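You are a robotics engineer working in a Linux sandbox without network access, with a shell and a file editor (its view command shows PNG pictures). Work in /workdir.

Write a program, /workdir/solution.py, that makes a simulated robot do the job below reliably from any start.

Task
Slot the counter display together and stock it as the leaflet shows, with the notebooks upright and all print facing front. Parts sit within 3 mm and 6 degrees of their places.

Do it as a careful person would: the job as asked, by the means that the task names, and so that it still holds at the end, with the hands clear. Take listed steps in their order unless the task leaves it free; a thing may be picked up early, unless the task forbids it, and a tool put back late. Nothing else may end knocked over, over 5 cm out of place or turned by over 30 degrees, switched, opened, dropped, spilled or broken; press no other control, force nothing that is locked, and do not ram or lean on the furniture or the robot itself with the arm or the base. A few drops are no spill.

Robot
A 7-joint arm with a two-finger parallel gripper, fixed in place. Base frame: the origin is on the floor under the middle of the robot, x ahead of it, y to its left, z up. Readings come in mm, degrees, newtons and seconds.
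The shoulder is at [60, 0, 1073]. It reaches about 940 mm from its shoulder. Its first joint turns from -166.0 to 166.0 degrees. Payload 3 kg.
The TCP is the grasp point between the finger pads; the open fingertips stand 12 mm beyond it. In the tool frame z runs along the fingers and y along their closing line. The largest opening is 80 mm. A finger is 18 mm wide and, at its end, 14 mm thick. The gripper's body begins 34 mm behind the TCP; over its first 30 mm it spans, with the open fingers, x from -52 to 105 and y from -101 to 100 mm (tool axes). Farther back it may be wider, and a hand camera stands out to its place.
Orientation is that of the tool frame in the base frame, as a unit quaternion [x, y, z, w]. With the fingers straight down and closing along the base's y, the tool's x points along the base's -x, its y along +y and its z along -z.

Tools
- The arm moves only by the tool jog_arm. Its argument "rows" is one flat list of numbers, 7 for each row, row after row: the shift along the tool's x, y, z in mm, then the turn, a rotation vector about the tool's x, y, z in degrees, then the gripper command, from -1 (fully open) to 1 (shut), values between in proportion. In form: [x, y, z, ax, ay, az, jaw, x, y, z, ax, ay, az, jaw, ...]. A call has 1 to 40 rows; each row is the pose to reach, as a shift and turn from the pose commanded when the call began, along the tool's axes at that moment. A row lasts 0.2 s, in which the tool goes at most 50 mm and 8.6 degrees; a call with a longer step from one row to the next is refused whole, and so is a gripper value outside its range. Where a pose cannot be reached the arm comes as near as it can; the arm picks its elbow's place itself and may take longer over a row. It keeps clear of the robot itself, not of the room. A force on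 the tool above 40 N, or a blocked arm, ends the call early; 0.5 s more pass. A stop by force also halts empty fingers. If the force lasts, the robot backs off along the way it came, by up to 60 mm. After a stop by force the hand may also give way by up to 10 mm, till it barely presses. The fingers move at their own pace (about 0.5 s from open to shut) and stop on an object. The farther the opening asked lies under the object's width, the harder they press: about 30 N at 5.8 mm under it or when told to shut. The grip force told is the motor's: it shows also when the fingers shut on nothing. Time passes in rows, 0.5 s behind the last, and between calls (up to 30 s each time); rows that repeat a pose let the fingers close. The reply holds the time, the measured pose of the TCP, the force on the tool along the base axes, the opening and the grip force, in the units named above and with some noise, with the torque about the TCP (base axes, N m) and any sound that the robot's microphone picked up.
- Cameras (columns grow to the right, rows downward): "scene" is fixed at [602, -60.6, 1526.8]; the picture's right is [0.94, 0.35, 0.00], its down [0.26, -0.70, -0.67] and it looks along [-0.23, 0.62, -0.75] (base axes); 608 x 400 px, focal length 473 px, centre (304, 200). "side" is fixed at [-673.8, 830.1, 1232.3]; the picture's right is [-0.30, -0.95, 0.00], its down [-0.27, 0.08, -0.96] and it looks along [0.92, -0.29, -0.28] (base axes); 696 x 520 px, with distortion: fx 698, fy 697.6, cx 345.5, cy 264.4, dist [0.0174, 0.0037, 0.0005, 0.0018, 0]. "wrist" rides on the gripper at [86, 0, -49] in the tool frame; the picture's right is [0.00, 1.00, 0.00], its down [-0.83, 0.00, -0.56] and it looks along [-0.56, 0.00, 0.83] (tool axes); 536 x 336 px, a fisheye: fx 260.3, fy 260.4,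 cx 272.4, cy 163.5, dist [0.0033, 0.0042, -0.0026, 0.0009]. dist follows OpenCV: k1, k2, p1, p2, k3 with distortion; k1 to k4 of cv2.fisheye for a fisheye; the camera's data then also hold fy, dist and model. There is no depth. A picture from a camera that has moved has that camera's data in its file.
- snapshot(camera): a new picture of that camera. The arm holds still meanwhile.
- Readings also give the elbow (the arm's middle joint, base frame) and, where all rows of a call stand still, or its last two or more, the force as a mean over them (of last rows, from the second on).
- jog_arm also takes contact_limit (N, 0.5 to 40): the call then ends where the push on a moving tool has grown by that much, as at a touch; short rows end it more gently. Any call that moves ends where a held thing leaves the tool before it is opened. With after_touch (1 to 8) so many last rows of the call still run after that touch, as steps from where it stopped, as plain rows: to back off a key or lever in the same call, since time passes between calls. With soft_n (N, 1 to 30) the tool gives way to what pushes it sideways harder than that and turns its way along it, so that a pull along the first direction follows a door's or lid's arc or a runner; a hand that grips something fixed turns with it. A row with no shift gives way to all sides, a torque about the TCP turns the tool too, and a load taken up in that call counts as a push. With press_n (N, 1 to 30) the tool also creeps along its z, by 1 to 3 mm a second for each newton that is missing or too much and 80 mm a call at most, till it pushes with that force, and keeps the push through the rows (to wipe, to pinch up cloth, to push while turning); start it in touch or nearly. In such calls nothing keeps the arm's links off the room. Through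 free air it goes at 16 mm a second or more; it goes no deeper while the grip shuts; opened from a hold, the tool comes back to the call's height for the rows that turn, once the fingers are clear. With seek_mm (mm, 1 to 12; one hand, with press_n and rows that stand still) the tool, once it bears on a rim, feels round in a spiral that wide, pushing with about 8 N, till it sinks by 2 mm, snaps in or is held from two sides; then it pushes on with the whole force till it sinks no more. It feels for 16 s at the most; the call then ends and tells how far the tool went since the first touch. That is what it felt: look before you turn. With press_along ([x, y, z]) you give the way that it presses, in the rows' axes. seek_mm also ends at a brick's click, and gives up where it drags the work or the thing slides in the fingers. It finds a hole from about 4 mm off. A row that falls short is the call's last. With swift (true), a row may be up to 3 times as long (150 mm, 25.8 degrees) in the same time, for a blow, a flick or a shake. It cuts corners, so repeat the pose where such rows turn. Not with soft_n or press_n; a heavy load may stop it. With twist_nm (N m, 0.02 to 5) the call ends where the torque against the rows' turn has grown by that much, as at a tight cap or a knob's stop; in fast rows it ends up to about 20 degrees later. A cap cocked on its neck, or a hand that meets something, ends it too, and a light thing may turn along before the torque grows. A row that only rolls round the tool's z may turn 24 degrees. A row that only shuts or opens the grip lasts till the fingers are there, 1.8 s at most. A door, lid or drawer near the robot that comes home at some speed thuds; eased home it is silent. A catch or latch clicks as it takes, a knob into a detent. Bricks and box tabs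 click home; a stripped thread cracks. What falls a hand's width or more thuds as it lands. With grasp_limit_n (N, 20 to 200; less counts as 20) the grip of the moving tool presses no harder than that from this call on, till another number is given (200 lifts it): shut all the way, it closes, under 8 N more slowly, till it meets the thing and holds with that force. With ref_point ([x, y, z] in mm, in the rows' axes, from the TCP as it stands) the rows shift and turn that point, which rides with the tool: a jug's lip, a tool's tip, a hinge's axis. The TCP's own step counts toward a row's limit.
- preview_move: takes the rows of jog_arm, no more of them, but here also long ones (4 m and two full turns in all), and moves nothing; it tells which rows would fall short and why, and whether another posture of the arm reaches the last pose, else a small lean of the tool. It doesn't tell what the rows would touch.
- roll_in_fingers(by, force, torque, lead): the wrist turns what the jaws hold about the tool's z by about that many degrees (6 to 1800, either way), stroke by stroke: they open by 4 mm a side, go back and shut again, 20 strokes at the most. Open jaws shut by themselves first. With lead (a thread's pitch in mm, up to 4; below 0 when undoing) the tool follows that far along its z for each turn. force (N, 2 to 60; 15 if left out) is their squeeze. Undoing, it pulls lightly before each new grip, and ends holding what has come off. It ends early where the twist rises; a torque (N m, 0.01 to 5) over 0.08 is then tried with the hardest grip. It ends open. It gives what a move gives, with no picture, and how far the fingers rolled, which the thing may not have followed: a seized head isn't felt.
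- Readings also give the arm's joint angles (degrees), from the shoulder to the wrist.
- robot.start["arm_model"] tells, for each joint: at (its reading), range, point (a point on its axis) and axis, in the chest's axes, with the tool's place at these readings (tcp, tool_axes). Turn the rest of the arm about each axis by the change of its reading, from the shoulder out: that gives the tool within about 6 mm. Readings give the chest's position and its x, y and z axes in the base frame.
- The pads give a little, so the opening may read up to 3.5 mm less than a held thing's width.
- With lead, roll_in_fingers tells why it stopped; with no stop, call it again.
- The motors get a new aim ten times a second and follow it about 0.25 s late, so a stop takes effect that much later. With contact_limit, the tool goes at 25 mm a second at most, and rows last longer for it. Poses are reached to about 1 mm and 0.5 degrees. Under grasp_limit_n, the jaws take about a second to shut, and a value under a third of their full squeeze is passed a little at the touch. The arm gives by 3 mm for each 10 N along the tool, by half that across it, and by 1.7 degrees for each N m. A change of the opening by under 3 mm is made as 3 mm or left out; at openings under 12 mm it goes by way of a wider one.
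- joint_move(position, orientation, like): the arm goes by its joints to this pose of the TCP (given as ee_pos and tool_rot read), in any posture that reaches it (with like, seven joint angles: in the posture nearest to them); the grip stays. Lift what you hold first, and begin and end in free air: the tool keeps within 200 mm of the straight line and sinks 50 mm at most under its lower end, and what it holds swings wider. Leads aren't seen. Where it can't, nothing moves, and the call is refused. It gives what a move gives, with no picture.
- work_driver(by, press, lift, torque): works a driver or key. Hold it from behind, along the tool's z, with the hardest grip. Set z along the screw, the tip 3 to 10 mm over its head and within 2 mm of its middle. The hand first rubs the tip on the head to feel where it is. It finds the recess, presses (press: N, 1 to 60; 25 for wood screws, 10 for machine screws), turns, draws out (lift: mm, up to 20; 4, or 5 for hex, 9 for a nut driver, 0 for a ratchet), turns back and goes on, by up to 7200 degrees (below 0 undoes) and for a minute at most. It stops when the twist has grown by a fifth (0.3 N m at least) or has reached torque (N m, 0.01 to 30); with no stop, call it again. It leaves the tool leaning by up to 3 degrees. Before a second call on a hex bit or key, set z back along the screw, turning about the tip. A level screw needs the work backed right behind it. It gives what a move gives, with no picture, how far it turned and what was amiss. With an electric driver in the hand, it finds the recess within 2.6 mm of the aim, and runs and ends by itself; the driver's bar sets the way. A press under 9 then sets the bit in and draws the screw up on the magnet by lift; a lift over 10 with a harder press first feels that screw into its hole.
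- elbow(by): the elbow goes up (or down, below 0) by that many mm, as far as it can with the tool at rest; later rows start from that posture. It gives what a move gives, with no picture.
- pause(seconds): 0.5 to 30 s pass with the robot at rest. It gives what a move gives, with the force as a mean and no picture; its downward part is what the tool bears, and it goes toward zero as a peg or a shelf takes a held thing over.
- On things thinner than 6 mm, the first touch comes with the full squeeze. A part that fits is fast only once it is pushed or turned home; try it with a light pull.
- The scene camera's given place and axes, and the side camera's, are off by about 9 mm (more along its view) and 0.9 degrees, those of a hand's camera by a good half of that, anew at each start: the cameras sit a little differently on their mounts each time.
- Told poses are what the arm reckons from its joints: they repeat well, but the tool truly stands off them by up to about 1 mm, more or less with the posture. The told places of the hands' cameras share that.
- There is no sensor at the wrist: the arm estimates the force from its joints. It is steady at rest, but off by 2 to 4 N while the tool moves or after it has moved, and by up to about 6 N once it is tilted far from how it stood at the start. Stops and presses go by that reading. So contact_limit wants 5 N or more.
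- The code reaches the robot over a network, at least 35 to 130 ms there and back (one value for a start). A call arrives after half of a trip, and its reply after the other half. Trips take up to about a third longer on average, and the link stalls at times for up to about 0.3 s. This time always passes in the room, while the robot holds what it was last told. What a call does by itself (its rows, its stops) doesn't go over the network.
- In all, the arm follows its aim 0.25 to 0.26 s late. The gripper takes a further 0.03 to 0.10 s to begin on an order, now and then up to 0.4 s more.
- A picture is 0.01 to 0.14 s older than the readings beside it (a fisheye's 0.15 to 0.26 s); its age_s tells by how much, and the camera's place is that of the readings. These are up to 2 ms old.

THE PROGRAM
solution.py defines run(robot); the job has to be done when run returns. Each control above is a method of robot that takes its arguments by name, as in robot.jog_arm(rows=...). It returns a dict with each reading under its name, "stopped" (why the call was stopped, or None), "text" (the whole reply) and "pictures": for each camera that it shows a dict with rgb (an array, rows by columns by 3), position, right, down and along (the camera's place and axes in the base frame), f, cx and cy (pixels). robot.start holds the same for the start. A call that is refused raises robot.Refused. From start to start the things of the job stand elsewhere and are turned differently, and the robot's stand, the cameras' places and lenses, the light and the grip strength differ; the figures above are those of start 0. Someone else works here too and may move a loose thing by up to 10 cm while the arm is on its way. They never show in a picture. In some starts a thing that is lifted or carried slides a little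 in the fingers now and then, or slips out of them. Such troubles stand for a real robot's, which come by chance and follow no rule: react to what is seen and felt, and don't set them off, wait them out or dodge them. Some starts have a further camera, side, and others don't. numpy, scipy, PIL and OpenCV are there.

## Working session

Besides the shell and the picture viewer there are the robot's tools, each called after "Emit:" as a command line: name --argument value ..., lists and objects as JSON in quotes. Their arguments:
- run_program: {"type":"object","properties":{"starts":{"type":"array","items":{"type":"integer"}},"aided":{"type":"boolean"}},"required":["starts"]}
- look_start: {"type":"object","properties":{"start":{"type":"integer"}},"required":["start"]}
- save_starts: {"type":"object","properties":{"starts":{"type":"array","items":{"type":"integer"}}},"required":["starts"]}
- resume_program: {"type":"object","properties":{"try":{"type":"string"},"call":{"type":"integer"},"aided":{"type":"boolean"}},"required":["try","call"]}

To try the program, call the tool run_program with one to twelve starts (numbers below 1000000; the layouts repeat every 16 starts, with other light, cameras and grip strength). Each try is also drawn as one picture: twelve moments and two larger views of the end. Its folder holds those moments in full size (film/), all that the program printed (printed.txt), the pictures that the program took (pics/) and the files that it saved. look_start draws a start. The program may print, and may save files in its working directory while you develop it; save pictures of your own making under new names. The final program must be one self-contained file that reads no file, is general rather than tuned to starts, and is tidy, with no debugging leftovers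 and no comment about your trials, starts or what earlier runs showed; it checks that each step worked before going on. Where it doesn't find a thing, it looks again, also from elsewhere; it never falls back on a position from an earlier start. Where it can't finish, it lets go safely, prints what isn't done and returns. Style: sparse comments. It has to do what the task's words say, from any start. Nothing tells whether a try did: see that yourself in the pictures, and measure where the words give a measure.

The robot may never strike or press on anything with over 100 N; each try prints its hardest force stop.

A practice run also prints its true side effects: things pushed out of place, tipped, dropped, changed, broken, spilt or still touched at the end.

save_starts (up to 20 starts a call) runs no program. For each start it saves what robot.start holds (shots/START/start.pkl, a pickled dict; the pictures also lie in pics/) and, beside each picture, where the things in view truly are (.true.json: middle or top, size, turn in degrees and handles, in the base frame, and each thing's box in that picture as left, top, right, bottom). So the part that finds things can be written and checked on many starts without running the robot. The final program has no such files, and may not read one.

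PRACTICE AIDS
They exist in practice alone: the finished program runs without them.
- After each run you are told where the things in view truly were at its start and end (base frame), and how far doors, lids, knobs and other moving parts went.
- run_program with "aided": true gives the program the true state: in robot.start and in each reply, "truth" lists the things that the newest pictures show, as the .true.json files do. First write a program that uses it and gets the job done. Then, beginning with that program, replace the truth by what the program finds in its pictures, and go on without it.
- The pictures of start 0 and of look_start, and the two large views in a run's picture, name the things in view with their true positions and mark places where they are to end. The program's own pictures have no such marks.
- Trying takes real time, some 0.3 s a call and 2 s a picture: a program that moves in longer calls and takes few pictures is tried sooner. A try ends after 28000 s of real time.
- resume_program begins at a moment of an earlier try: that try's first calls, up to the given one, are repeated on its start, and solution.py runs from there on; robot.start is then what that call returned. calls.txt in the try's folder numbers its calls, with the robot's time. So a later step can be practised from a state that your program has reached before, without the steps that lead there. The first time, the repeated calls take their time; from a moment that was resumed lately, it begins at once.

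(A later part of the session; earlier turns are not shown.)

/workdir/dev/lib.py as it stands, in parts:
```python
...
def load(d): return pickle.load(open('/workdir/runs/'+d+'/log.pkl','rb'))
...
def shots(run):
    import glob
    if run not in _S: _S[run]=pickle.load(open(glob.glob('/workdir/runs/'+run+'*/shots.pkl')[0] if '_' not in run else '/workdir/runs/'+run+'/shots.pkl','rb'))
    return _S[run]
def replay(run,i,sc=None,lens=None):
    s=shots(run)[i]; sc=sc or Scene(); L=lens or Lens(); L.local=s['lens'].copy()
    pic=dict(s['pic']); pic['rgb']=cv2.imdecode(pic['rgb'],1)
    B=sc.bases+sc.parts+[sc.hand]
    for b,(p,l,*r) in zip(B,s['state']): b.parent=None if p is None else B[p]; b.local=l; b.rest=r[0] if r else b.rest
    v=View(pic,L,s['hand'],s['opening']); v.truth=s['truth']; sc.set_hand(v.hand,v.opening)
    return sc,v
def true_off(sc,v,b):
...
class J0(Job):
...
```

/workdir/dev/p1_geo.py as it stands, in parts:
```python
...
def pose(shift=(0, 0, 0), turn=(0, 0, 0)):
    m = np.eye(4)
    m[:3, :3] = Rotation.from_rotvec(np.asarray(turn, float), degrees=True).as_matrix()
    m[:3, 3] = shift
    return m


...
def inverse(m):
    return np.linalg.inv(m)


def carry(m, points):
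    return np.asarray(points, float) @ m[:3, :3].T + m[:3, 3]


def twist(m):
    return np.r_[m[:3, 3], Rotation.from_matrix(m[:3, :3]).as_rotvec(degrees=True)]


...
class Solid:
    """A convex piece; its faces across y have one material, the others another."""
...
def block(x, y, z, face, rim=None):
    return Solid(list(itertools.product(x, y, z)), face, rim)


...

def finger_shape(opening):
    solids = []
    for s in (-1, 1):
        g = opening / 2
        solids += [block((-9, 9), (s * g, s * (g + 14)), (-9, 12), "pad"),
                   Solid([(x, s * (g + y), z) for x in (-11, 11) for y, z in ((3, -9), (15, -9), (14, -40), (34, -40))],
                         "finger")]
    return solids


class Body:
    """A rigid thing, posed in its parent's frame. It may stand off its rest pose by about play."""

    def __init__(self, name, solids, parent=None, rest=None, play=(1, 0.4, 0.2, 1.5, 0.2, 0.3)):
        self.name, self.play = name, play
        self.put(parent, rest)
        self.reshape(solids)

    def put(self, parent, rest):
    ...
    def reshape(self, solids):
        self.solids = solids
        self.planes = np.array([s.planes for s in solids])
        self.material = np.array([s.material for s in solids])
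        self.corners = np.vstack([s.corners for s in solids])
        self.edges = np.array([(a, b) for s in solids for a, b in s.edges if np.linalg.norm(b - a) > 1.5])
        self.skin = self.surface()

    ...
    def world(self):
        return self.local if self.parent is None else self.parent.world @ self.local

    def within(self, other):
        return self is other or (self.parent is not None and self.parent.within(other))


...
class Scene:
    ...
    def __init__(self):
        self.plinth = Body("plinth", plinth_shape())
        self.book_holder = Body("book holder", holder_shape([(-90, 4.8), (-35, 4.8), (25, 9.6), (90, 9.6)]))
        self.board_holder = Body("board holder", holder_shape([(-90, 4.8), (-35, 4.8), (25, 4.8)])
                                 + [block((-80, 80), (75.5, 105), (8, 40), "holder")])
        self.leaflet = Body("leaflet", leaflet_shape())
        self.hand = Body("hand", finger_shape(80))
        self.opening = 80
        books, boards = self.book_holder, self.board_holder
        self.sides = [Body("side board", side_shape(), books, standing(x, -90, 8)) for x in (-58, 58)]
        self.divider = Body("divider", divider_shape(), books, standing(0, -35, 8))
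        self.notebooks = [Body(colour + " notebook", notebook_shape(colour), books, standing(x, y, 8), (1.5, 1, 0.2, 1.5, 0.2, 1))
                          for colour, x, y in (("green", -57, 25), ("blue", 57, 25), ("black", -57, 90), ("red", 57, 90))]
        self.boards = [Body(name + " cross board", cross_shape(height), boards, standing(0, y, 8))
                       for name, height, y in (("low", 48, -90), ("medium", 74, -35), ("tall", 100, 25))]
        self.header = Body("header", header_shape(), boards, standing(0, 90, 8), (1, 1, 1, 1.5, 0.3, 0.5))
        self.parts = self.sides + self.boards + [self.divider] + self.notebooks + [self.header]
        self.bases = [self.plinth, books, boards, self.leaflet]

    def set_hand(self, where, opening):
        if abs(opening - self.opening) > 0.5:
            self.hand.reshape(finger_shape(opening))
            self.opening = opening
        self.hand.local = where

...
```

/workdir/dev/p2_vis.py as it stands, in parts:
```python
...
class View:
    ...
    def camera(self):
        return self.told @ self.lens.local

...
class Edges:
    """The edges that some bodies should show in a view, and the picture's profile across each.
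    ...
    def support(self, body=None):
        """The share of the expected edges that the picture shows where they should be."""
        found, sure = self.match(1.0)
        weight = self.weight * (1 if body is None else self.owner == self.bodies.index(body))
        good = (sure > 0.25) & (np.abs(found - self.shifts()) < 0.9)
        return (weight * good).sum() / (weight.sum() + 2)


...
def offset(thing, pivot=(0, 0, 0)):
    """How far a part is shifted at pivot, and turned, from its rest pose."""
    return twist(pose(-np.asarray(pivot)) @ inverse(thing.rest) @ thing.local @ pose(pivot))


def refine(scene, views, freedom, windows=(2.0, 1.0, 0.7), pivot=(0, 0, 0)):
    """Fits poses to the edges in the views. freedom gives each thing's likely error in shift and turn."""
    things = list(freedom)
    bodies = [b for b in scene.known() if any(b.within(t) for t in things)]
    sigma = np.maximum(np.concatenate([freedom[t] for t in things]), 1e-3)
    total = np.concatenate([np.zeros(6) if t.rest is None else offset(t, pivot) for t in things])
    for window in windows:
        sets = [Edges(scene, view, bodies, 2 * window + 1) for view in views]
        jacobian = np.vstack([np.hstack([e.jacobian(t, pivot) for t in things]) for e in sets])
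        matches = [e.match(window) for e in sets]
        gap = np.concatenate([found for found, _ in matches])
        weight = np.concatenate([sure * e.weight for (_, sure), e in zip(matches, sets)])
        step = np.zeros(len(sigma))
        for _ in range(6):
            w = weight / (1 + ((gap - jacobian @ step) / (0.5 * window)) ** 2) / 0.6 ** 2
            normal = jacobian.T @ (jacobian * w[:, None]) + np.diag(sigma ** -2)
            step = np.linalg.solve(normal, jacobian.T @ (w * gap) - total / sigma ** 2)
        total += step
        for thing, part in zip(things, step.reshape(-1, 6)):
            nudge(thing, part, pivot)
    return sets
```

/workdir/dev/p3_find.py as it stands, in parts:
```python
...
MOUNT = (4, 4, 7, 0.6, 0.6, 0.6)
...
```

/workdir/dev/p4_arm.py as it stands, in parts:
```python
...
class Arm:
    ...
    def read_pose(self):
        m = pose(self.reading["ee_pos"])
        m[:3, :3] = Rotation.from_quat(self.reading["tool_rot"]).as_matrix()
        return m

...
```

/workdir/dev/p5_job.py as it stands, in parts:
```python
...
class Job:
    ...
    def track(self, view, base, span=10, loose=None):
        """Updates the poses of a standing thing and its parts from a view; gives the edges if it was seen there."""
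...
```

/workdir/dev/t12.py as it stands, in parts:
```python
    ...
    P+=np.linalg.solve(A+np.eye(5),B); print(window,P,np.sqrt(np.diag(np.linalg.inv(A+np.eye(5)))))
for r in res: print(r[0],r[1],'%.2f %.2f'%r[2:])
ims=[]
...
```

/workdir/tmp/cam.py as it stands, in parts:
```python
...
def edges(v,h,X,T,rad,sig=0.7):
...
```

```bash
cd /workdir/dev; python - <<'E'
from lib import *
for run in ('010_start1','010_start5'):
    O=pickle.load(open(f'/workdir/runs/{run}/exp.pkl','rb')); last=None; n=0
    for tag,d,m,j in O[:len(O)//(1 if run[-1]=='1' else 2)]:
        if tag=='rest' and last!='rest': ref=m; cmd=np.zeros(6); print('-----',j); j0=np.array(j)
        if tag=='cam':
            if last!='cam': c=m
            print(tag,twist(inverse(c)@m))
        else:
            cmd=cmd+d; e=twist(inverse(ref)@m); print('%-7s'%tag,cmd[:3],'err',e-cmd,np.round((j-j0)*10).astype(int))
        last=tag
E
```

```text
----- [58.2, 0.9, -8.4, 113.0, 0.2, 66.1, -90.2]
rest    [0. 0. 0.] err [-0.  0.  0.  0.  0. -0.] [0 0 0 0 0 0 0]
rest    [0. 0. 0.] err [-0.  0.  0.  0.  0. -0.] [0 0 0 0 0 0 0]
rest    [0. 0. 0.] err [-0.   0.  -0.1  0.   0.  -0. ] [0 0 0 0 0 0 0]
rest    [0. 0. 0.] err [-0.   0.  -0.1  0.   0.  -0. ] [0 0 0 0 0 0 0]
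rest    [0. 0. 0.] err [-0.   0.  -0.1  0.   0.  -0. ] [0 0 0 0 0 0 0]
cam [ 0.  0.  0.  0. -0. -0.]
cam [ 0.  0.  0. -0.  0. -0.]
cam [ 0.  0.  0.  0. -0. -0.]
updown  [0. 0. 0.] err [-0.08  0.06 -0.3   0.    0.   -0.  ] [0 0 1 0 0 1 0]
updown  [0. 0. 0.] err [-0.08  0.06  0.1   0.    0.   -0.  ] [-1  0  1  0  0  0  0]
updown  [0. 0. 0.] err [-0.01  0.14 -0.1   0.    0.   -0.  ] [-1  0  2  0  0  0  0]
updown  [0. 0. 0.] err [-0.08  0.06  0.2   0.    0.   -0.  ] [-1  0  2  0  0  0  0]
step1   [0.   0.25 0.  ] err [-0.08 -0.19  0.2   0.    0.   -0.  ] [-1  0  2  0  0  0  0]
step1   [0.  0.5 0. ] err [-0.08 -0.44  0.2   0.    0.   -0.  ] [-1  0  2  0  0  0  0]
step1   [0.   0.75 0.  ] err [-0.65  0.19  0.3   0.    0.   -0.11] [-1 -1  2  2 -1  0  0]
step1   [0. 1. 0.] err [-0.57 -0.13  0.4   0.    0.   -0.  ] [-1 -1  2  2 -1  0  0]
step1   [0.   1.25 0.  ] err [-0.57 -0.38  0.4   0.    0.   -0.  ] [-1 -1  2  2 -1  0  0]
step1   [0.  1.5 0. ] err [-0.57 -0.63  0.4   0.    0.   -0.  ] [-1 -1  2  2 -1  0  0]
step1   [0.   1.25 0.  ] err [-0.57 -0.38  0.4   0.    0.   -0.  ] [-1 -1  2  2 -1  0  0]
step1   [0. 1. 0.] err [-0.57 -0.13  0.4   0.    0.   -0.  ] [-1 -1  2  2 -1  0  0]
step1   [0.   0.75 0.  ] err [-0.57  0.12  0.4   0.    0.   -0.  ] [-1 -1  2  2 -1  0  0]
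step1   [0.  0.5 0. ] err [-0.57  0.37  0.4   0.    0.   -0.  ] [-1 -1  2  2 -1  0  0]
step1   [0.   0.25 0.  ] err [-0.28 -0.27  0.3   0.    0.   -0.  ] [-2  1  2  0  0  0  0]
step1   [0. 0. 0.] err [-0.35 -0.1   0.2   0.    0.   -0.  ] [-2  0  2  0  0  0  0]
step1   [ 0.   -0.25  0.  ] err [-0.35  0.15  0.3   0.    0.   -0.  ] [-2  0  2  0  0  0  0]
step1   [ 0.  -0.5  0. ] err [-1.1   0.12  0.4   0.    0.   -0.11] [-1  1  3 -1  0  0  0]
step0   [ 0.25 -0.5   0.  ] err [-1.35  0.12  0.4   0.    0.   -0.  ] [-1  1  3 -1  0  0  0]
step0   [ 0.5 -0.5  0. ] err [-0.65  0.63  0.3   0.    0.   -0.  ] [-2  0  2  0  0  0  0]
step0   [ 0.75 -0.5   0.  ] err [-0.97  0.55  0.4   0.    0.   -0.  ] [-2  0  2  0  0  0  0]
step0   [ 1.  -0.5  0. ] err [-1.22  0.55  0.4   0.    0.   -0.  ] [-2  0  2  0  0  0  0]
step0   [ 1.25 -0.5   0.  ] err [-0.82 -0.38  0.2   0.    0.   -0.  ] [-2  2  2 -2  0  0 -1]
step0   [ 1.5 -0.5  0. ] err [-1.14 -0.32  0.1   0.    0.   -0.  ] [-2  2  2 -2  0  0 -1]
step0   [ 1.25 -0.5   0.  ] err [-0.89 -0.32  0.2   0.    0.   -0.  ] [-2  2  2 -2  0  0 -1]
step0   [ 1.  -0.5  0. ] err [-0.64 -0.32  0.2   0.    0.   -0.  ] [-2  2  2 -2  0  0 -1]
step0   [ 0.75 -0.5   0.  ] err [-0.39 -0.32  0.2   0.    0.   -0.  ] [-2  2  2 -2  0  0 -1]
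step0   [ 0.5 -0.5  0. ] err [-0.14 -0.32  0.2   0.    0.   -0.  ] [-2  2  2 -2  0  0 -1]
step0   [ 0.25 -0.5   0.  ] err [-0.6   0.4   0.4   0.    0.   -0.11] [-2  0  3  0  0  0  0]
step0   [ 0.  -0.5  0. ] err [-1.24  0.11  0.3   0.    0.   -0.11] [-1  1  3 -1  0  0  1]
step0   [-0.25 -0.5   0.  ] err [-0.93  0.18  0.2   0.    0.   -0.  ] [-2  1  3 -1  0  0  0]
step0   [-0.5 -0.5  0. ] err [-0.68  0.18  0.3   0.    0.   -0.  ] [-2  1  3 -1  0  0  0]
dither  [-0.5 -0.5  0. ] err [-0.45 -0.01  0.6   0.04  0.11 -0.  ] [-3  1  4  0 -2 -1  1]
dither  [-0.5 -0.5  0. ] err [-0.68  0.18  0.4  -0.07  0.15 -0.  ] [-3  2  5 -1 -2  1  2]
dither  [-0.5  -0.25  0.  ] err [-0.8  -0.36  0.7  -0.07  0.15 -0.  ] [-4  2  6 -2 -1  1  2]
dither  [-0.5  0.   0. ] err [-0.5   0.05  0.5   0.08  0.22  0.15] [-5  0  7  2 -3 -3  4]
dither  [-0.5   0.25  0.  ] err [-0.5  -0.2   0.2   0.08  0.22  0.15] [-5  0  8  1 -3 -2  4]
dither  [-0.5  0.   0. ] err [-0.69 -0.18 -0.1   0.04  0.11 -0.  ] [-6  1  8 -1 -2  1  2]
dither  [-0.5  -0.25  0.  ] err [-0.81  0.56  0.1   0.08  0.22 -0.  ] [-7 -1  9  2 -3 -2  3]
dither  [-0.5 -0.5  0. ] err [-0.63  0.4   0.5   0.11 -0.04 -0.11] [-8  0 10  1  0 -2  0]
dither  [-0.5  -0.75  0.  ] err [-0.55 -0.19  0.    0.11 -0.04 -0.  ] [-9  2 10 -2  1 -1  0]
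up10    [-0.5  -0.75  0.  ] err [-0.12 -0.3  -0.2   0.11 -0.04 -0.  ] [-11   2  12  -2   1   0   0]
up10    [-0.5  -0.75  0.  ] err [-0.21 -0.09  0.2   0.11 -0.04 -0.  ] [-12   1  14  -1   1  -1   0]
up10    [-0.5 -0.5  0. ] err [-0.14 -0.27  0.3   0.11 -0.04 -0.  ] [-14   1  15  -1   1  -1   0]
up10    [-0.5  -0.25  0.  ] err [-0.18 -0.09  0.3   0.11 -0.04 -0.  ] [-16   0  17   0   1  -1   0]
up10    [-0.5  0.   0. ] err [-0.38 -0.43 -0.1   0.11 -0.04 -0.  ] [-17   0  19   0   1  -1   0]
up10    [-0.5  -0.25  0.  ] err [-0.33  0.03  0.7   0.11 -0.04 -0.  ] [-19   0  20   1   1  -2   1]
up10    [-0.5 -0.5  0. ] err [-0.49  0.41  0.6   0.11 -0.04 -0.  ] [-21   0  22   1   0  -2   1]
up10    [-0.5  -0.75  0.  ] err [-0.19 -0.23 -0.2   0.11 -0.04 -0.  ] [-22   1  24  -1   1  -1   0]
up10    [-0.5 -1.   0. ] err [-0.41  0.07  0.7   0.11 -0.04 -0.  ] [-24   2  25  -1   1  -2   1]
down2   [-0.5 -1.   2. ] err [-0.58  0.34  0.5   0.11 -0.04 -0.  ] [-24   2  25   1   1  -4   0]
down2   [-0.5 -1.   4. ] err [-0.62 -0.02  0.7   0.11 -0.04 -0.  ] [-24   3  26   3   1  -7   0]
down2   [-0.5 -1.   6. ] err [-0.68 -0.1  -0.1   0.11 -0.04 -0.  ] [-24   4  26   5   1  -9   0]
down2   [-0.5 -1.   8. ] err [-0.41  0.07  0.    0.11 -0.04 -0.  ] [-25   5  26   7   1 -12   0]
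down2   [-0.5 -1.  10. ] err [-0.46 -0.15  0.1   0.11 -0.04 -0.  ] [-25   5  26   9   1 -15   0]
down2   [-0.5 -1.  12. ] err [-0.54 -0.09  0.7   0.11 -0.04 -0.  ] [-25   6  26  11   1 -18   0]
----- [55.4, 8.6, -21.6, 103.9, 3.3, 68.4, 37.5]
rest    [0. 0. 0.] err [ 0. -0.  0.  0.  0.  0.] [0 0 0 0 0 0 0]
rest    [0. 0. 0.] err [-0.   0.   0.1  0.   0.   0. ] [0 0 0 0 0 0 0]
rest    [0. 0. 0.] err [-0.   0.   0.1  0.   0.   0. ] [0 0 0 0 0 0 0]
rest    [0. 0. 0.] err [-0.   0.   0.1  0.   0.   0. ] [0 0 0 0 0 0 0]
rest    [0. 0. 0.] err [-0.   0.   0.1  0.   0.   0. ] [0 0 0 0 0 0 0]
cam [-0.  0.  0.  0. -0. -0.]
cam [-0.  0.  0.  0. -0. -0.]
cam [-0.  0.  0. -0.  0.  0.]
updown  [0. 0. 0.] err [-0.01 -0.1  -0.2   0.    0.    0.  ] [-1 -1  1  0 -1  0  0]
updown  [0. 0. 0.] err [ 0.08 -0.21 -0.3   0.    0.    0.  ] [-1 -1  1  0 -1  0  0]
updown  [0. 0. 0.] err [ 0.41  0.06 -0.6   0.    0.    0.  ] [-2 -1  1  0 -1  0  0]
updown  [0. 0. 0.] err [ 0.4  -0.03 -0.1   0.    0.    0.  ] [-2 -1  2  1 -1  0  0]
step1   [0.   0.25 0.  ] err [ 0.5  -0.29 -0.2   0.    0.    0.  ] [-2 -1  2  1 -1  0  1]
step1   [0.  0.5 0. ] err [ 0.5  -0.54 -0.2   0.    0.    0.  ] [-2 -1  2  1 -1  0  1]
step1   [0.   0.75 0.  ] err [-0.11  0.36 -0.    0.    0.    0.  ] [-2  1  2 -2  0  0  1]
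step1   [0. 1. 0.] err [-0.11  0.11 -0.1   0.    0.    0.  ] [-2  1  2 -2  0  0  1]
step1   [0.   1.25 0.  ] err [-0.11 -0.14 -0.    0.    0.    0.  ] [-2  1  2 -2  0  0  1]
step1   [0.  1.5 0. ] err [-0.11 -0.39 -0.    0.    0.    0.  ] [-2  1  2 -2  0  0  1]
step1   [0.   1.25 0.  ] err [-0.11 -0.14 -0.    0.    0.    0.  ] [-2  1  2 -2  0  0  1]
step1   [0. 1. 0.] err [-0.11  0.11 -0.    0.    0.    0.  ] [-2  1  2 -2  0  0  1]
step1   [0.   0.75 0.  ] err [-0.11  0.36 -0.    0.    0.    0.  ] [-2  1  2 -2  0  0  1]
step1   [0.  0.5 0. ] err [-0.11  0.61 -0.    0.    0.    0.  ] [-2  1  2 -2  0  0  1]
step1   [0.   0.25 0.  ] err [-0.28 -0.03 -0.2   0.    0.    0.  ] [-3  0  2 -1  0  0  0]
step1   [0. 0. 0.] err [-0.28  0.22 -0.1   0.    0.    0.  ] [-3  0  2 -1  0  0  0]
step1   [ 0.   -0.25  0.  ] err [ 0.3   0.22 -0.2   0.    0.    0.  ] [-2 -1  2  1 -1 -1  1]
step1   [ 0.  -0.5  0. ] err [ 0.2   0.48 -0.1   0.    0.    0.  ] [-2 -1  2  1 -1  0  1]
step0   [ 0.25 -0.5   0.  ] err [-0.05  0.48 -0.1   0.    0.    0.  ] [-2 -1  2  1 -1  0  1]
step0   [ 0.5 -0.5  0. ] err [-0.3   0.48 -0.1   0.    0.    0.  ] [-2 -1  2  1 -1  0  1]
step0   [ 0.75 -0.5   0.  ] err [-0.55  0.48 -0.1   0.    0.    0.  ] [-2 -1  2  1 -1  0  1]
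step0   [ 1.  -0.5  0. ] err [-0.8   0.48 -0.1   0.    0.    0.  ] [-2 -1  2  1 -1  0  1]
step0   [ 1.25 -0.5   0.  ] err [ 0.01 -0.01 -0.2   0.    0.    0.  ] [-2 -3  2  3 -2 -1  1]
step0   [ 1.5 -0.5  0. ] err [-0.25 -0.11 -0.1   0.    0.    0.  ] [-2 -3  2  3 -2 -1  1]
step0   [ 1.25 -0.5   0.  ] err [ 0.   -0.11 -0.1   0.    0.    0.  ] [-2 -3  2  3 -2 -1  1]
step0   [ 1.  -0.5  0. ] err [ 0.25 -0.11 -0.1   0.    0.    0.  ] [-2 -3  2  3 -2 -1  1]
step0   [ 0.75 -0.5   0.  ] err [-0.19 -0.05 -0.3   0.    0.    0.  ] [-3 -1  2  1 -1  0  0]
step0   [ 0.5 -0.5  0. ] err [ 0.06 -0.05 -0.5   0.    0.    0.  ] [-3 -1  2  1 -1  0  0]
step0   [ 0.25 -0.5   0.  ] err [ 0.31 -0.05 -0.4   0.    0.    0.  ] [-3 -1  2  1 -1  0  0]
step0   [ 0.  -0.5  0. ] err [ 0.56 -0.05 -0.4   0.    0.    0.  ] [-3 -1  2  1 -1  0  0]
step0   [-0.25 -0.5   0.  ] err [ 0.81 -0.05 -0.4   0.    0.    0.  ] [-3 -1  2  1 -1  0  0]
step0   [-0.5 -0.5  0. ] err [ 1.06 -0.05 -0.4   0.    0.    0.  ] [-3 -1  2  1 -1  0  0]
dither  [-0.5 -0.5  0. ] err [ 0.62 -0.51 -0.4  -0.13 -0.34  0.23] [-3 -3  3  4 -3 -5  3]
dither  [-0.5 -0.5  0. ] err [ 0.62 -0.52 -0.8  -0.34  0.01  0.11] [-5 -3  4  3  1 -3  0]
dither  [-0.5  -0.25  0.  ] err [ 0.57 -0.16 -0.5  -0.35 -0.1   0.11] [-6 -3  5  3  0 -4  1]
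dither  [-0.5  0.   0. ] err [ 0.59 -0.11 -0.6  -0.23  0.01  0.34] [-7 -1  6  1  1 -1  3]
dither  [-0.5   0.25  0.  ] err [ 0.63  0.14 -0.1  -0.23  0.01  0.34] [-7 -1  7  1  0 -1  4]
dither  [-0.5  0.   0. ] err [ 0.38 -0.19 -0.5  -0.11  0.01  0.34] [-8 -2  8  1  0 -1  3]
dither  [-0.5  -0.25  0.  ] err [ 0.79  0.12 -0.5   0.1  -0.35  0.12] [-8 -3  9  2 -5 -2  6]
dither  [-0.5 -0.5  0. ] err [ 0.1   0.53 -0.6  -0.22  0.12  0.23] [-10  -1   9   0   0  -1   1]
dither  [-0.5  -0.75  0.  ] err [ 0.25  0.17 -0.1  -0.22  0.12  0.23] [-11  -2  10   2   0  -2   1]
up10    [-0.5  -0.75  0.  ] err [ 0.45  0.15  0.   -0.22  0.12  0.23] [-13  -2  12   2  -1  -2   2]
up10    [-0.5  -0.75  0.  ] err [ 0.07  0.38 -0.6  -0.22  0.12  0.23] [-14  -2  14   0  -1  -1   2]
up10    [-0.5 -0.5  0. ] err [ 0.27  0.12 -0.3  -0.22  0.12  0.23] [-16  -2  15   1  -1  -1   2]
up10    [-0.5  -0.25  0.  ] err [ 0.36 -0.24 -0.3  -0.22  0.12  0.23] [-17  -2  17   1  -1  -1   3]
up10    [-0.5  0.   0. ] err [ 0.25  0.62 -0.2  -0.22  0.12  0.23] [-19  -1  19   0  -1  -1   3]
up10    [-0.5  -0.25  0.  ] err [-0.02  0.09 -0.   -0.22  0.12  0.23] [-21  -1  20   0  -2  -1   3]
up10    [-0.5 -0.5  0. ] err [-0.02  0.24 -0.4  -0.22  0.12  0.23] [-22  -2  22   0  -2  -1   3]
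up10    [-0.5  -0.75  0.  ] err [ 0.07  0.38 -0.3  -0.22  0.12  0.23] [-24  -2  24   0  -2  -1   3]
up10    [-0.5 -1.   0. ] err [ 0.27  0.62  0.2  -0.22  0.12  0.23] [-25  -2  25   1  -3  -2   3]
down2   [-0.5 -1.   2. ] err [ 0.08  0.84 -0.5  -0.22  0.12  0.23] [-26  -2  26   3  -2  -4   3]
down2   [-0.5 -1.   4. ] err [ 0.07  0.75 -0.4  -0.22  0.12  0.23] [ 27   2 -30   5   8  -6  -4]
down2   [-0.5 -1.   6. ] err [ 0.06  0.66 -0.3  -0.22  0.12  0.23] [ 26   3 -30   7   8  -9  -4]
down2   [-0.5 -1.   8. ] err [ 0.25  0.65 -0.4  -0.22  0.12  0.23] [ 26   4 -30   9   8 -11  -4]
down2   [-0.5 -1.  10. ] err [-0.04  0.78 -0.3  -0.22  0.12  0.23] [ 26   4 -29  11   9 -14  -4]
down2   [-0.5 -1.  12. ] err [ 0.13  0.47 -0.5  -0.22  0.12  0.23] [ 26   5 -29  13   9 -17  -5]
----- [63.0, 1.0, -13.1, 113.1, 0.5, 66.0, -90.3]
rest    [0. 0. 0.] err [-0.  0.  0. -0.  0. -0.] [0 0 0 0 0 0 0]
rest    [0. 0. 0.] err [ 0.  -0.   0.1 -0.   0.  -0. ] [0 0 0 0 0 0 0]
rest    [0. 0. 0.] err [ 0.  -0.   0.1 -0.   0.  -0. ] [0 0 0 0 0 0 0]
rest    [0. 0. 0.] err [ 0.  -0.   0.1 -0.   0.  -0. ] [0 0 0 0 0 0 0]
rest    [0. 0. 0.] err [ 0.  -0.   0.1 -0.   0.  -0. ] [0 0 0 0 0 0 0]
cam [ 0.  0.  0. -0. -0.  0.]
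cam [ 0.  0.  0.  0. -0.  0.]
cam [ 0.  0.  0.  0. -0.  0.]
updown  [0. 0. 0.] err [-0.08  0.06 -0.3  -0.    0.   -0.  ] [-1  0  0 -1  0  1  0]
updown  [0. 0. 0.] err [-0.15  0.13 -0.4  -0.    0.   -0.  ] [-1 -1  1 -1 -1  1  0]
updown  [0. 0. 0.] err [-0.15  0.13  0.   -0.    0.   -0.  ] [-2  0  1  0 -1  1  0]
updown  [0. 0. 0.] err [-0.23  0.19 -0.3  -0.    0.   -0.  ] [-2 -1  2  0 -1  1  1]
step1   [0.   0.25 0.  ] err [-0.23 -0.06 -0.4  -0.    0.   -0.  ] [-2 -1  2  0 -1  1  1]
step1   [0.  0.5 0. ] err [-0.23 -0.31 -0.4  -0.    0.   -0.  ] [-2 -1  2  0 -1  1  1]
step1   [0.   0.75 0.  ] err [-0.23 -0.56 -0.4  -0.    0.   -0.  ] [-2 -1  2  0 -1  1  1]
step1   [0. 1. 0.] err [-0.23 -0.81 -0.4  -0.    0.   -0.  ] [-2 -1  2  0 -1  1  1]
step1   [0.   1.25 0.  ] err [-0.47 -0.72 -0.1  -0.    0.   -0.  ] [-2 -1  2  1 -1  1  1]
step1   [0.  1.5 0. ] err [-0.47 -0.97  0.   -0.    0.   -0.  ] [-2 -1  2  1 -1  1  1]
step1   [0.   1.25 0.  ] err [-0.47 -0.72  0.   -0.    0.   -0.  ] [-2 -1  2  1 -1  1  1]
step1   [0. 1. 0.] err [-0.47 -0.47  0.   -0.    0.   -0.  ] [-2 -1  2  1 -1  1  1]
step1   [0.   0.75 0.  ] err [-0.47 -0.22  0.   -0.    0.   -0.  ] [-2 -1  2  1 -1  1  1]
step1   [0.  0.5 0. ] err [-0.47  0.03  0.   -0.    0.   -0.  ] [-2 -1  2  1 -1  1  1]
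step1   [0.   0.25 0.  ] err [-0.47  0.28  0.   -0.    0.   -0.  ] [-2 -1  2  1 -1  1  1]
step1   [0. 0. 0.] err [ 0.16 -0.27 -0.   -0.    0.   -0.  ] [-3  0  2 -1  0  1  0]
step1   [ 0.   -0.25  0.  ] err [ 0.02 -0.03 -0.1  -0.    0.   -0.  ] [-3  0  2 -1  0  1  0]
step1   [ 0.  -0.5  0. ] err [-0.84 -0.49  0.   -0.    0.   -0.  ] [-2  1  2 -2  0  1  1]
step0   [ 0.25 -0.5   0.  ] err [-0.95 -0.48 -0.2  -0.    0.   -0.  ] [-2  1  2 -2  0  1  1]
step0   [ 0.5 -0.5  0. ] err [-0.35  0.37 -0.2  -0.    0.   -0.  ] [-3  0  2 -1  0  1  0]
step0   [ 0.75 -0.5   0.  ] err [-0.66  0.29 -0.1  -0.    0.   -0.  ] [-3  0  2 -1  0  1  0]
step0   [ 1.  -0.5  0. ] err [-0.91  0.29 -0.2  -0.    0.   -0.  ] [-3  0  2 -1  0  1  0]
step0   [ 1.25 -0.5   0.  ] err [-1.16  0.29 -0.2  -0.    0.   -0.  ] [-3  0  2 -1  0  1  0]
step0   [ 1.5 -0.5  0. ] err [-0.76 -0.64 -0.2  -0.    0.   -0.  ] [-3  1  2 -3  0  1 -1]
step0   [ 1.25 -0.5   0.  ] err [-0.52 -0.64 -0.3  -0.    0.   -0.  ] [-3  1  2 -3  0  1 -1]
step0   [ 1.  -0.5  0. ] err [-0.27 -0.64 -0.3  -0.    0.   -0.  ] [-3  1  2 -3  0  1 -1]
step0   [ 0.75 -0.5   0.  ] err [-0.73  0.22 -0.3  -0.    0.   -0.  ] [-3  0  2 -1 -1  1  0]
step0   [ 0.5 -0.5  0. ] err [-0.4   0.15 -0.2  -0.    0.   -0.  ] [-3  0  2 -1  0  1  0]
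step0   [ 0.25 -0.5   0.  ] err [-0.15  0.15 -0.3  -0.    0.   -0.  ] [-3  0  2 -1  0  1  0]
step0   [ 0.  -0.5  0. ] err [ 0.1   0.15 -0.3  -0.    0.   -0.  ] [-3  0  2 -1  0  1  0]
step0   [-0.25 -0.5   0.  ] err [-0.72 -0.65  0.   -0.    0.   -0.  ] [-3  1  3 -2  0  1  1]
step0   [-0.5 -0.5  0. ] err [-0.4  -0.57 -0.1  -0.    0.   -0.  ] [-3  1  3 -2  0  1  1]
dither  [-0.5 -0.5  0. ] err [-0.18 -0.62  0.2   0.33  0.24 -0.  ] [-3  0  4  0 -3 -2  3]
dither  [-0.5 -0.5  0. ] err [-0.46 -0.79 -0.2   0.33  0.24  0.11] [-4  0  5 -1 -3 -2  4]
dither  [-0.5  -0.25  0.  ] err [-0.57 -0.55 -0.4   0.04  0.11  0.  ] [-5  0  6 -1 -2  1  2]
dither  [-0.5  0.   0. ] err [-0.41 -0.15  0.4   0.23  0.28 -0.25] [-6 -2  7  2 -5 -3  2]
dither  [-0.5   0.25  0.  ] err [-0.33 -0.46  0.1   0.23  0.28 -0.25] [-7 -2  8  2 -4 -3  2]
dither  [-0.5  0.   0. ] err [ 0.    0.03 -0.1   0.23  0.28 -0.25] [-8 -2  8  2 -4 -3  1]
dither  [-0.5  -0.25  0.  ] err [-0.18 -0.09 -0.2   0.19  0.18 -0.  ] [-9 -1  9  0 -3 -1  2]
dither  [-0.5 -0.5  0. ] err [-0.5  -0.22 -0.4   0.08  0.22  0.  ] [-10   0  11  -1  -3   0   3]
dither  [-0.5  -0.75  0.  ] err [-0.02  0.14 -0.2   0.26  0.39 -0.  ] [-10  -2  11   1  -5  -3   4]
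up10    [-0.5  -0.75  0.  ] err [ 0.06  0.07 -0.4  -0.07  0.15  0.  ] [-13   0  13  -2  -1   2   2]
up10    [-0.5  -0.75  0.  ] err [-0.02  0.14 -0.4  -0.07  0.15  0.  ] [-14   0  15  -2  -1   2   2]
up10    [-0.5 -0.5  0. ] err [-0.09 -0.05 -0.2  -0.07  0.15  0.  ] [-16   0  16  -2  -1   1   2]
up10    [-0.5  -0.25  0.  ] err [-0.09 -0.3   0.1  -0.07  0.15  0.  ] [-18   0  18  -1  -1   1   2]
up10    [-0.5  0.   0. ] err [-0.1  -0.41  0.2  -0.07  0.15  0.  ] [-20   0  20  -1  -1   1   2]
up10    [-0.5  -0.25  0.  ] err [ 0.1  -0.07  0.2  -0.07  0.15  0.  ] [-22   0  22  -1  -1   1   2]
up10    [-0.5 -0.5  0. ] err [-0.16 -0.12  0.2  -0.07  0.15  0.  ] [-23   1  24  -1  -1   1   2]
up10    [-0.5  -0.75  0.  ] err [-0.09  0.2   0.3  -0.07  0.15  0.  ] [-25   0  25  -1  -1   1   2]
up10    [-0.5 -1.   0. ] err [ 0.05  0.46  0.2  -0.07  0.15  0.  ] [-27   0  27  -1  -2   1   2]
down2   [-0.5 -1.   2. ] err [-0.22  0.44  0.2  -0.07  0.15  0.  ] [-28   1  28   1  -1  -2   2]
down2   [-0.5 -1.   4. ] err [-1.03 -0.06  0.1  -0.07  0.15  0.  ] [-27   3  28   2  -1  -5   2]
down2   [-0.5 -1.   6. ] err [-1.17  0.07  0.21 -0.07  0.15  0.  ] [-28   4  28   4  -1  -7   2]
down2   [-0.5 -1.   8. ] err [-0.86 -0.19  0.1  -0.07  0.15  0.  ] [-28   4  29   6  -1 -10   2]
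down2   [-0.5 -1.  10. ] err [-0.92 -0.27  0.3  -0.07  0.15  0.  ] [-28   5  29   8  -1 -13   2]
down2   [-0.5 -1.  12. ] err [-0.86 -0.06 -0.4  -0.07  0.15  0.  ] [-28   6  29   9   0 -15   2]
```

```bash
cd /workdir/dev; python - <<'E'
s=open('p1_geo.py').read()
a=s.index('def finger_shape('); b=s.index('class Body:')
s=s[:a]+'''def finger_shape(opening):
    solids, g = [], opening / 2
    for s in (-1, 1):
        shank = ((8.1, -6), (15, -6), (18, -21), (27, -21), (18, -40), (27, -40))
        solids += [block((-8.45, 8.45), (s * g, s * (g + 9.4)), (-5.95, 9.45), "pad"),
                   block((-8.45, 8.45), (s * (g + 9.4), s * (g + 14)), (-5.95, 9.45), "finger"),
                   Solid([(x, s * (g + y), z) for x in (-8.45, 8.45) for y, z in shank[:4]], "finger"),
                   Solid([(x, s * (g + y), z) for x in (-10, 10) for y, z in shank[2:]], "finger")]
    return solids


'''+s[b:]
s=s.replace('''        self.hand = Body("hand", finger_shape(80))
        self.opening = 80
''','''        self.hand, self.opening = Body("hand", finger_shape(0)), -1
''')
s=s.replace('''        if abs(opening - self.opening) > 0.5:
            self.hand.reshape(finger_shape(opening))
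''','''        if opening != self.opening:
            self.hand.reshape(finger_shape(opening))
            out = np.abs(self.hand.edges[..., 1]).max(1) - opening / 2
            self.hand.edges = self.hand.edges[(out > 1) & (out < 10)]  # only the pads' outer edges are sharp
''')
s=s.replace("play=(1, 0.4, 0.2, 1.5, 0.2, 0.3)","play=(0.6, 0.3, 0.2, 1.5, 0.2, 0.2)")
open('p1_geo.py','w').write(s)
s=open('p2_vis.py').read()
s=s.replace('''def refine(scene, views, freedom, windows=(2.0, 1.0, 0.7), pivot=(0, 0, 0)):''','''def refine(scene, views, freedom, windows=(2.0, 1.0, 0.7), pivot=(0, 0, 0), also=()):''')
s=s.replace("if any(b.within(t) for t in things)]\n    sigma","if any(b.within(t) for t in things)] + list(also)\n    sigma")
open('p2_vis.py','w').write(s)
E
cat > t13.py <<'E'
from lib import *
import lib; lib.DEBUG=False
def calib(run):
    sc,v=replay(run,3); lens=v.lens; V=[]; M=[]
    for i in (3,4,5,6):
        u=replay(run,i)[1]; u.lens=lens; V.append(u); r=shots(run)[i]['reading']
        m=pose(r['ee_pos']); m[:3,:3]=Rotation.from_quat(r['tool_rot']).as_matrix(); M.append(twist(inverse(m)@u.told))
    t=np.mean(M,0); mount=pose(t[:3],t[3:])
    for u in V: u.hand=u.told@inverse(mount)
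    refine(sc,V,{sc.plinth:FLAT,lens:MOUNT},(8,6,4,3,2,1)); a=twist(lens.local)
    E=refine(sc,V,{sc.plinth:FLAT,lens:MOUNT},(5,4,3,2,1,.7),also=[sc.hand])
    print(run,t,a,twist(lens.local),[(round(float(e.support(sc.plinth)),2),round(float(e.support(sc.hand)),2)) for e in E])
    return lens.local,mount
for run in sys.argv[1:]:
  L,mount=calib(run); dx={}
  for i,s in enumerate(shots(run)):
    if i<7: continue
    sc,v=replay(run,i); v.lens.local=L; old=v.hand; v.hand=v.told@inverse(mount); sc.set_hand(v.hand,v.opening)
    held=[p for p in sc.parts if p.parent is sc.hand]; J=J0(sc)
    if not held and i+1<len(shots(run)):
        s2,v2=replay(run,i+1); h=[k for k,p in enumerate(s2.parts) if p.parent is s2.hand]
        if h:
            p=sc.parts[h[0]]; base=p.parent; sa,va=replay(run,i); pa=sa.parts[h[0]]
            for q in sa.parts: q.play=(1,)+tuple(q.play[1:])
            J0(sa).track(va,pa.parent); J.track(v,base)
            dx[h[0]]=(inverse(old)@pa.world,inverse(v.hand)@p.world)
        continue
    if not held or np.linalg.norm(v.hand[:2,3]-sc.plinth.world[:2,3])>130 or v.hand[2,3]>1050: continue
    p=held[0]; e=J.track(v,sc.plinth); a,b=dx[sc.parts.index(p)]; d=twist(inverse(a)@b)*(1,0,0,0,0,0)
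    p.rest=p.local=p.rest@pose(d[:3]); pivot=carry(inverse(p.rest),(0,0,0)); R=p.world[:3,:3]
    a=(true_off(sc,v,p)-true_off(sc,v,sc.plinth))@R; s0=Edges(sc,v,[p],3).support()
    e,=refine(sc,[v],{p:(3,1,3,.4,2,.4)},(3,2,1,.7),pivot)
    b=(true_off(sc,v,p)-true_off(sc,v,sc.plinth))@R
    print(i,'%-18s'%p.name,'cam%+d'%np.sign((v.camera[:3,3]-v.hand[:3,3])@R[:,0]),'dx %.2f'%d[0],'fixed',a,'free',b,offset(p,pivot),'%.2f %.2f'%(s0,e.support()))
E
python t13.py 009_start1 009_start5 009_start14 009_start3
```

```text
009_start1 [ 86.02   0.04 -49.11 -26.83 -26.8   87.12] [  2.01   1.93 -12.05  -0.11   0.18  -0.45] [  1.02   2.07 -12.04  -0.09   0.33  -0.49] [(0.92, 0.01), (0.95, 0.0), (0.93, 0.0), (0.99, 0.95)]
11 side board         cam+1 dx -0.25 fixed [ 0.33 -0.32  0.56] free [ 0.08 -0.37  0.27] [ 0.2   0.06  0.31 -0.03 -0.07 -0.05] 0.92 0.92
12 side board         cam+1 dx -0.25 fixed [0.26 0.56 0.85] free [0.07 0.52 0.51] [ 0.18  0.05  0.35 -0.04 -0.01 -0.05] 0.90 0.91
18 side board         cam+1 dx -0.13 fixed [0.53 0.27 0.24] free [-0.28  0.27 -0.23] [ 0.71  0.07  0.52 -0.1  -0.13  0.  ] 0.77 0.81
19 side board         cam+1 dx -0.13 fixed [-0.14 -0.22  0.35] free [-1.21 -0.29 -0.36] [ 1.1   0.09  0.7  -0.07  0.03 -0.09] 0.79 0.82
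25 low cross board    cam+1 dx -0.10 fixed [ 1.4  -0.4  -0.14] free [ 0.61 -0.41 -0.41] [ 0.85  0.07  0.15 -0.09  0.21  0.05] 0.62 0.75
31 medium cross board cam+1 dx -0.45 fixed [ 0.71 -0.08  0.17] free [ 0.1  -0.03 -0.11] [ 0.69  0.05  0.21 -0.11  0.14  0.07] 0.58 0.64
44 tall cross board   cam+1 dx -0.20 fixed [1.68 0.35 0.3 ] free [ 0.23  0.37 -0.13] [ 1.43  0.06  0.44 -0.07 -0.02  0.06] 0.69 0.82
50 divider            cam+1 dx -0.29 fixed [ 0.86  0.13 -0.2 ] free [ 0.34  0.08 -0.41] [ 0.21  0.05  0.31 -0.03 -0.4  -0.07] 0.80 0.79
56 green notebook     cam+1 dx -0.21 fixed [0.01 0.   0.56] free [-1.53  0.02  0.16] [ 0.95  0.03  0.43 -0.05 -0.78  0.11] 0.66 0.65
62 red notebook       cam+1 dx -0.13 fixed [-0.28  0.6   0.8 ] free [-1.26  0.29 -0.54] [ 0.89  0.27  1.34  0.03 -0.12 -0.32] 0.62 0.63
68 blue notebook      cam+1 dx -0.15 fixed [0.42 0.11 0.52] free [-1.3   0.1   0.27] [ 0.89  0.07  0.28 -0.06 -0.92 -0.04] 0.69 0.72
74 black notebook     cam+1 dx -0.09 fixed [ 0.52 -0.18  0.78] free [-0.49 -0.17  0.59] [ 0.34  0.05  0.22 -0.07 -0.75 -0.  ] 0.69 0.69
80 header             cam+1 dx -0.19 fixed [-0.53 -0.53 -0.98] free [-1.15  0.54 -1.67] [ 0.88 -0.25  0.62 -0.35  0.13  0.27] 0.31 0.54
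009_start5 [ 86.14  -0.03 -49.08 -26.84 -26.78  87.13] [ 2.5   2.89 -1.4   0.29  0.46 -0.2 ] [ 3.33  1.99 -1.49  0.16  0.35 -0.27] [(0.91, 0.02), (0.99, 0.0), (0.95, 0.01), (0.99, 0.9)]
11 side board         cam+1 dx 0.84 fixed [ 1.5  -0.5   0.99] free [ 3.27 -0.71  2.93] [-2.93  0.38 -1.4  -0.17 -1.61  0.13] 0.76 0.86
12 side board         cam+1 dx 0.84 fixed [ 0.99 -0.17  0.83] free [ 2.84 -0.48  2.85] [-3.06  0.45 -1.46 -0.2  -1.69 -0.03] 0.68 0.74
18 side board         cam+1 dx 0.65 fixed [ 0.55 -0.83 -0.2 ] free [ 0.35 -0.9  -0.19] [-0.19  0.13  0.16 -0.03 -0.54  0.15] 0.82 0.82
19 side board         cam+1 dx 0.65 fixed [-0.1   0.05  0.12] free [-0.35 -0.06 -0.11] [-0.03  0.14  0.35  0.02 -0.39  0.14] 0.67 0.66
25 low cross board    cam-1 dx -0.59 fixed [-1.23  0.29  0.32] free [-0.84  0.45  0.21] [-0.45 -0.16  0.02 -0.11 -0.18  0.07] 0.45 0.84
31 medium cross board cam+1 dx 0.22 fixed [-0.04  0.19 -0.22] free [ 0.77  0.3  -0.36] [-0.94  0.05  0.26 -0.17 -0.23  0.11] 0.51 0.80
44 tall cross board   cam+1 dx 0.58 fixed [ 1.02 -0.01 -0.42] free [ 0.41  0.31 -0.66] [ 0.66 -0.01  0.2  -0.33  0.07  0.17] 0.47 0.82
50 divider            cam+1 dx 0.68 fixed [ 1.07 -0.68  0.05] free [ 1.2  -0.83  0.12] [-0.16  0.12 -0.06  0.1  -0.04  0.21] 0.80 0.84
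51 divider            cam+1 dx 0.68 fixed [ 0.96 -0.54 -0.65] free [ 1.18 -0.68 -0.5 ] [-0.3   0.12 -0.12  0.09 -0.1   0.19] 0.79 0.83
57 green notebook     cam+1 dx 0.36 fixed [0.12 0.44 0.23] free [-1.17  0.44 -0.16] [ 0.57  0.08  0.41 -0.1  -0.95 -0.06] 0.55 0.57
58 green notebook     cam+1 dx 0.36 fixed [0.42 0.28 0.56] free [-0.4   0.17 -0.04] [ 0.38  0.1   0.61  0.01 -0.58 -0.06] 0.64 0.64
64 red notebook       cam+1 dx 0.27 fixed [0.78 0.28 0.39] free [-0.63  0.3   0.11] [ 0.63  0.08  0.3  -0.13 -1.02 -0.05] 0.73 0.74
70 blue notebook      cam+1 dx 0.52 fixed [ 0.25  0.29 -0.09] free [-0.95  0.4  -0.21] [ 0.65  0.02  0.14 -0.15 -0.61  0.05] 0.81 0.81
76 black notebook     cam+1 dx 0.47 fixed [ 0.99 -0.4   0.28] free [ 0.42 -0.46 -0.47] [ 0.66  0.06  0.75  0.    0.11 -0.02] 0.71 0.69
82 header             cam+1 dx 0.15 fixed [ 0.81  0.4  -0.81] free [0.85 1.22 1.1 ] [-0.38  0.08 -1.75 -0.39 -0.2   0.27] 0.28 0.60
83 header             cam+1 dx 0.15 fixed [ 1.23 -0.04 -0.89] free [1.42 0.64 0.2 ] [-0.12  0.01 -1.09 -0.26  0.03  0.3 ] 0.33 0.50
009_start14 [ 86.11   0.06 -49.12 -26.81 -26.83  87.12] [ 0.94  1.59 -2.86  0.01  0.36  0.02] [ 2.37  1.49 -2.3   0.02  0.15  0.01] [(0.92, 0.0), (0.93, 0.0), (0.93, 0.02), (0.99, 0.93)]
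11 side board         cam+1 dx -0.07 fixed [ 1.3  -0.25  1.13] free [ 1.1  -0.22  0.79] [-0.08  0.07  0.48 -0.09 -0.39  0.11] 0.85 0.82
12 side board         cam+1 dx -0.07 fixed [1.53 0.41 0.79] free [1.45 0.36 0.37] [-0.06  0.07  0.49  0.   -0.2   0.06] 0.70 0.72
009_start3 [ 86.11  -0.01 -49.09 -26.81 -26.79  87.09] [-4.14 -1.18 -4.84 -0.21 -0.39 -0.37] [-3.52 -0.69 -5.23 -0.15 -0.49 -0.31] [(0.96, 0.01), (0.87, 0.0), (0.94, 0.0), (0.94, 0.95)]
```

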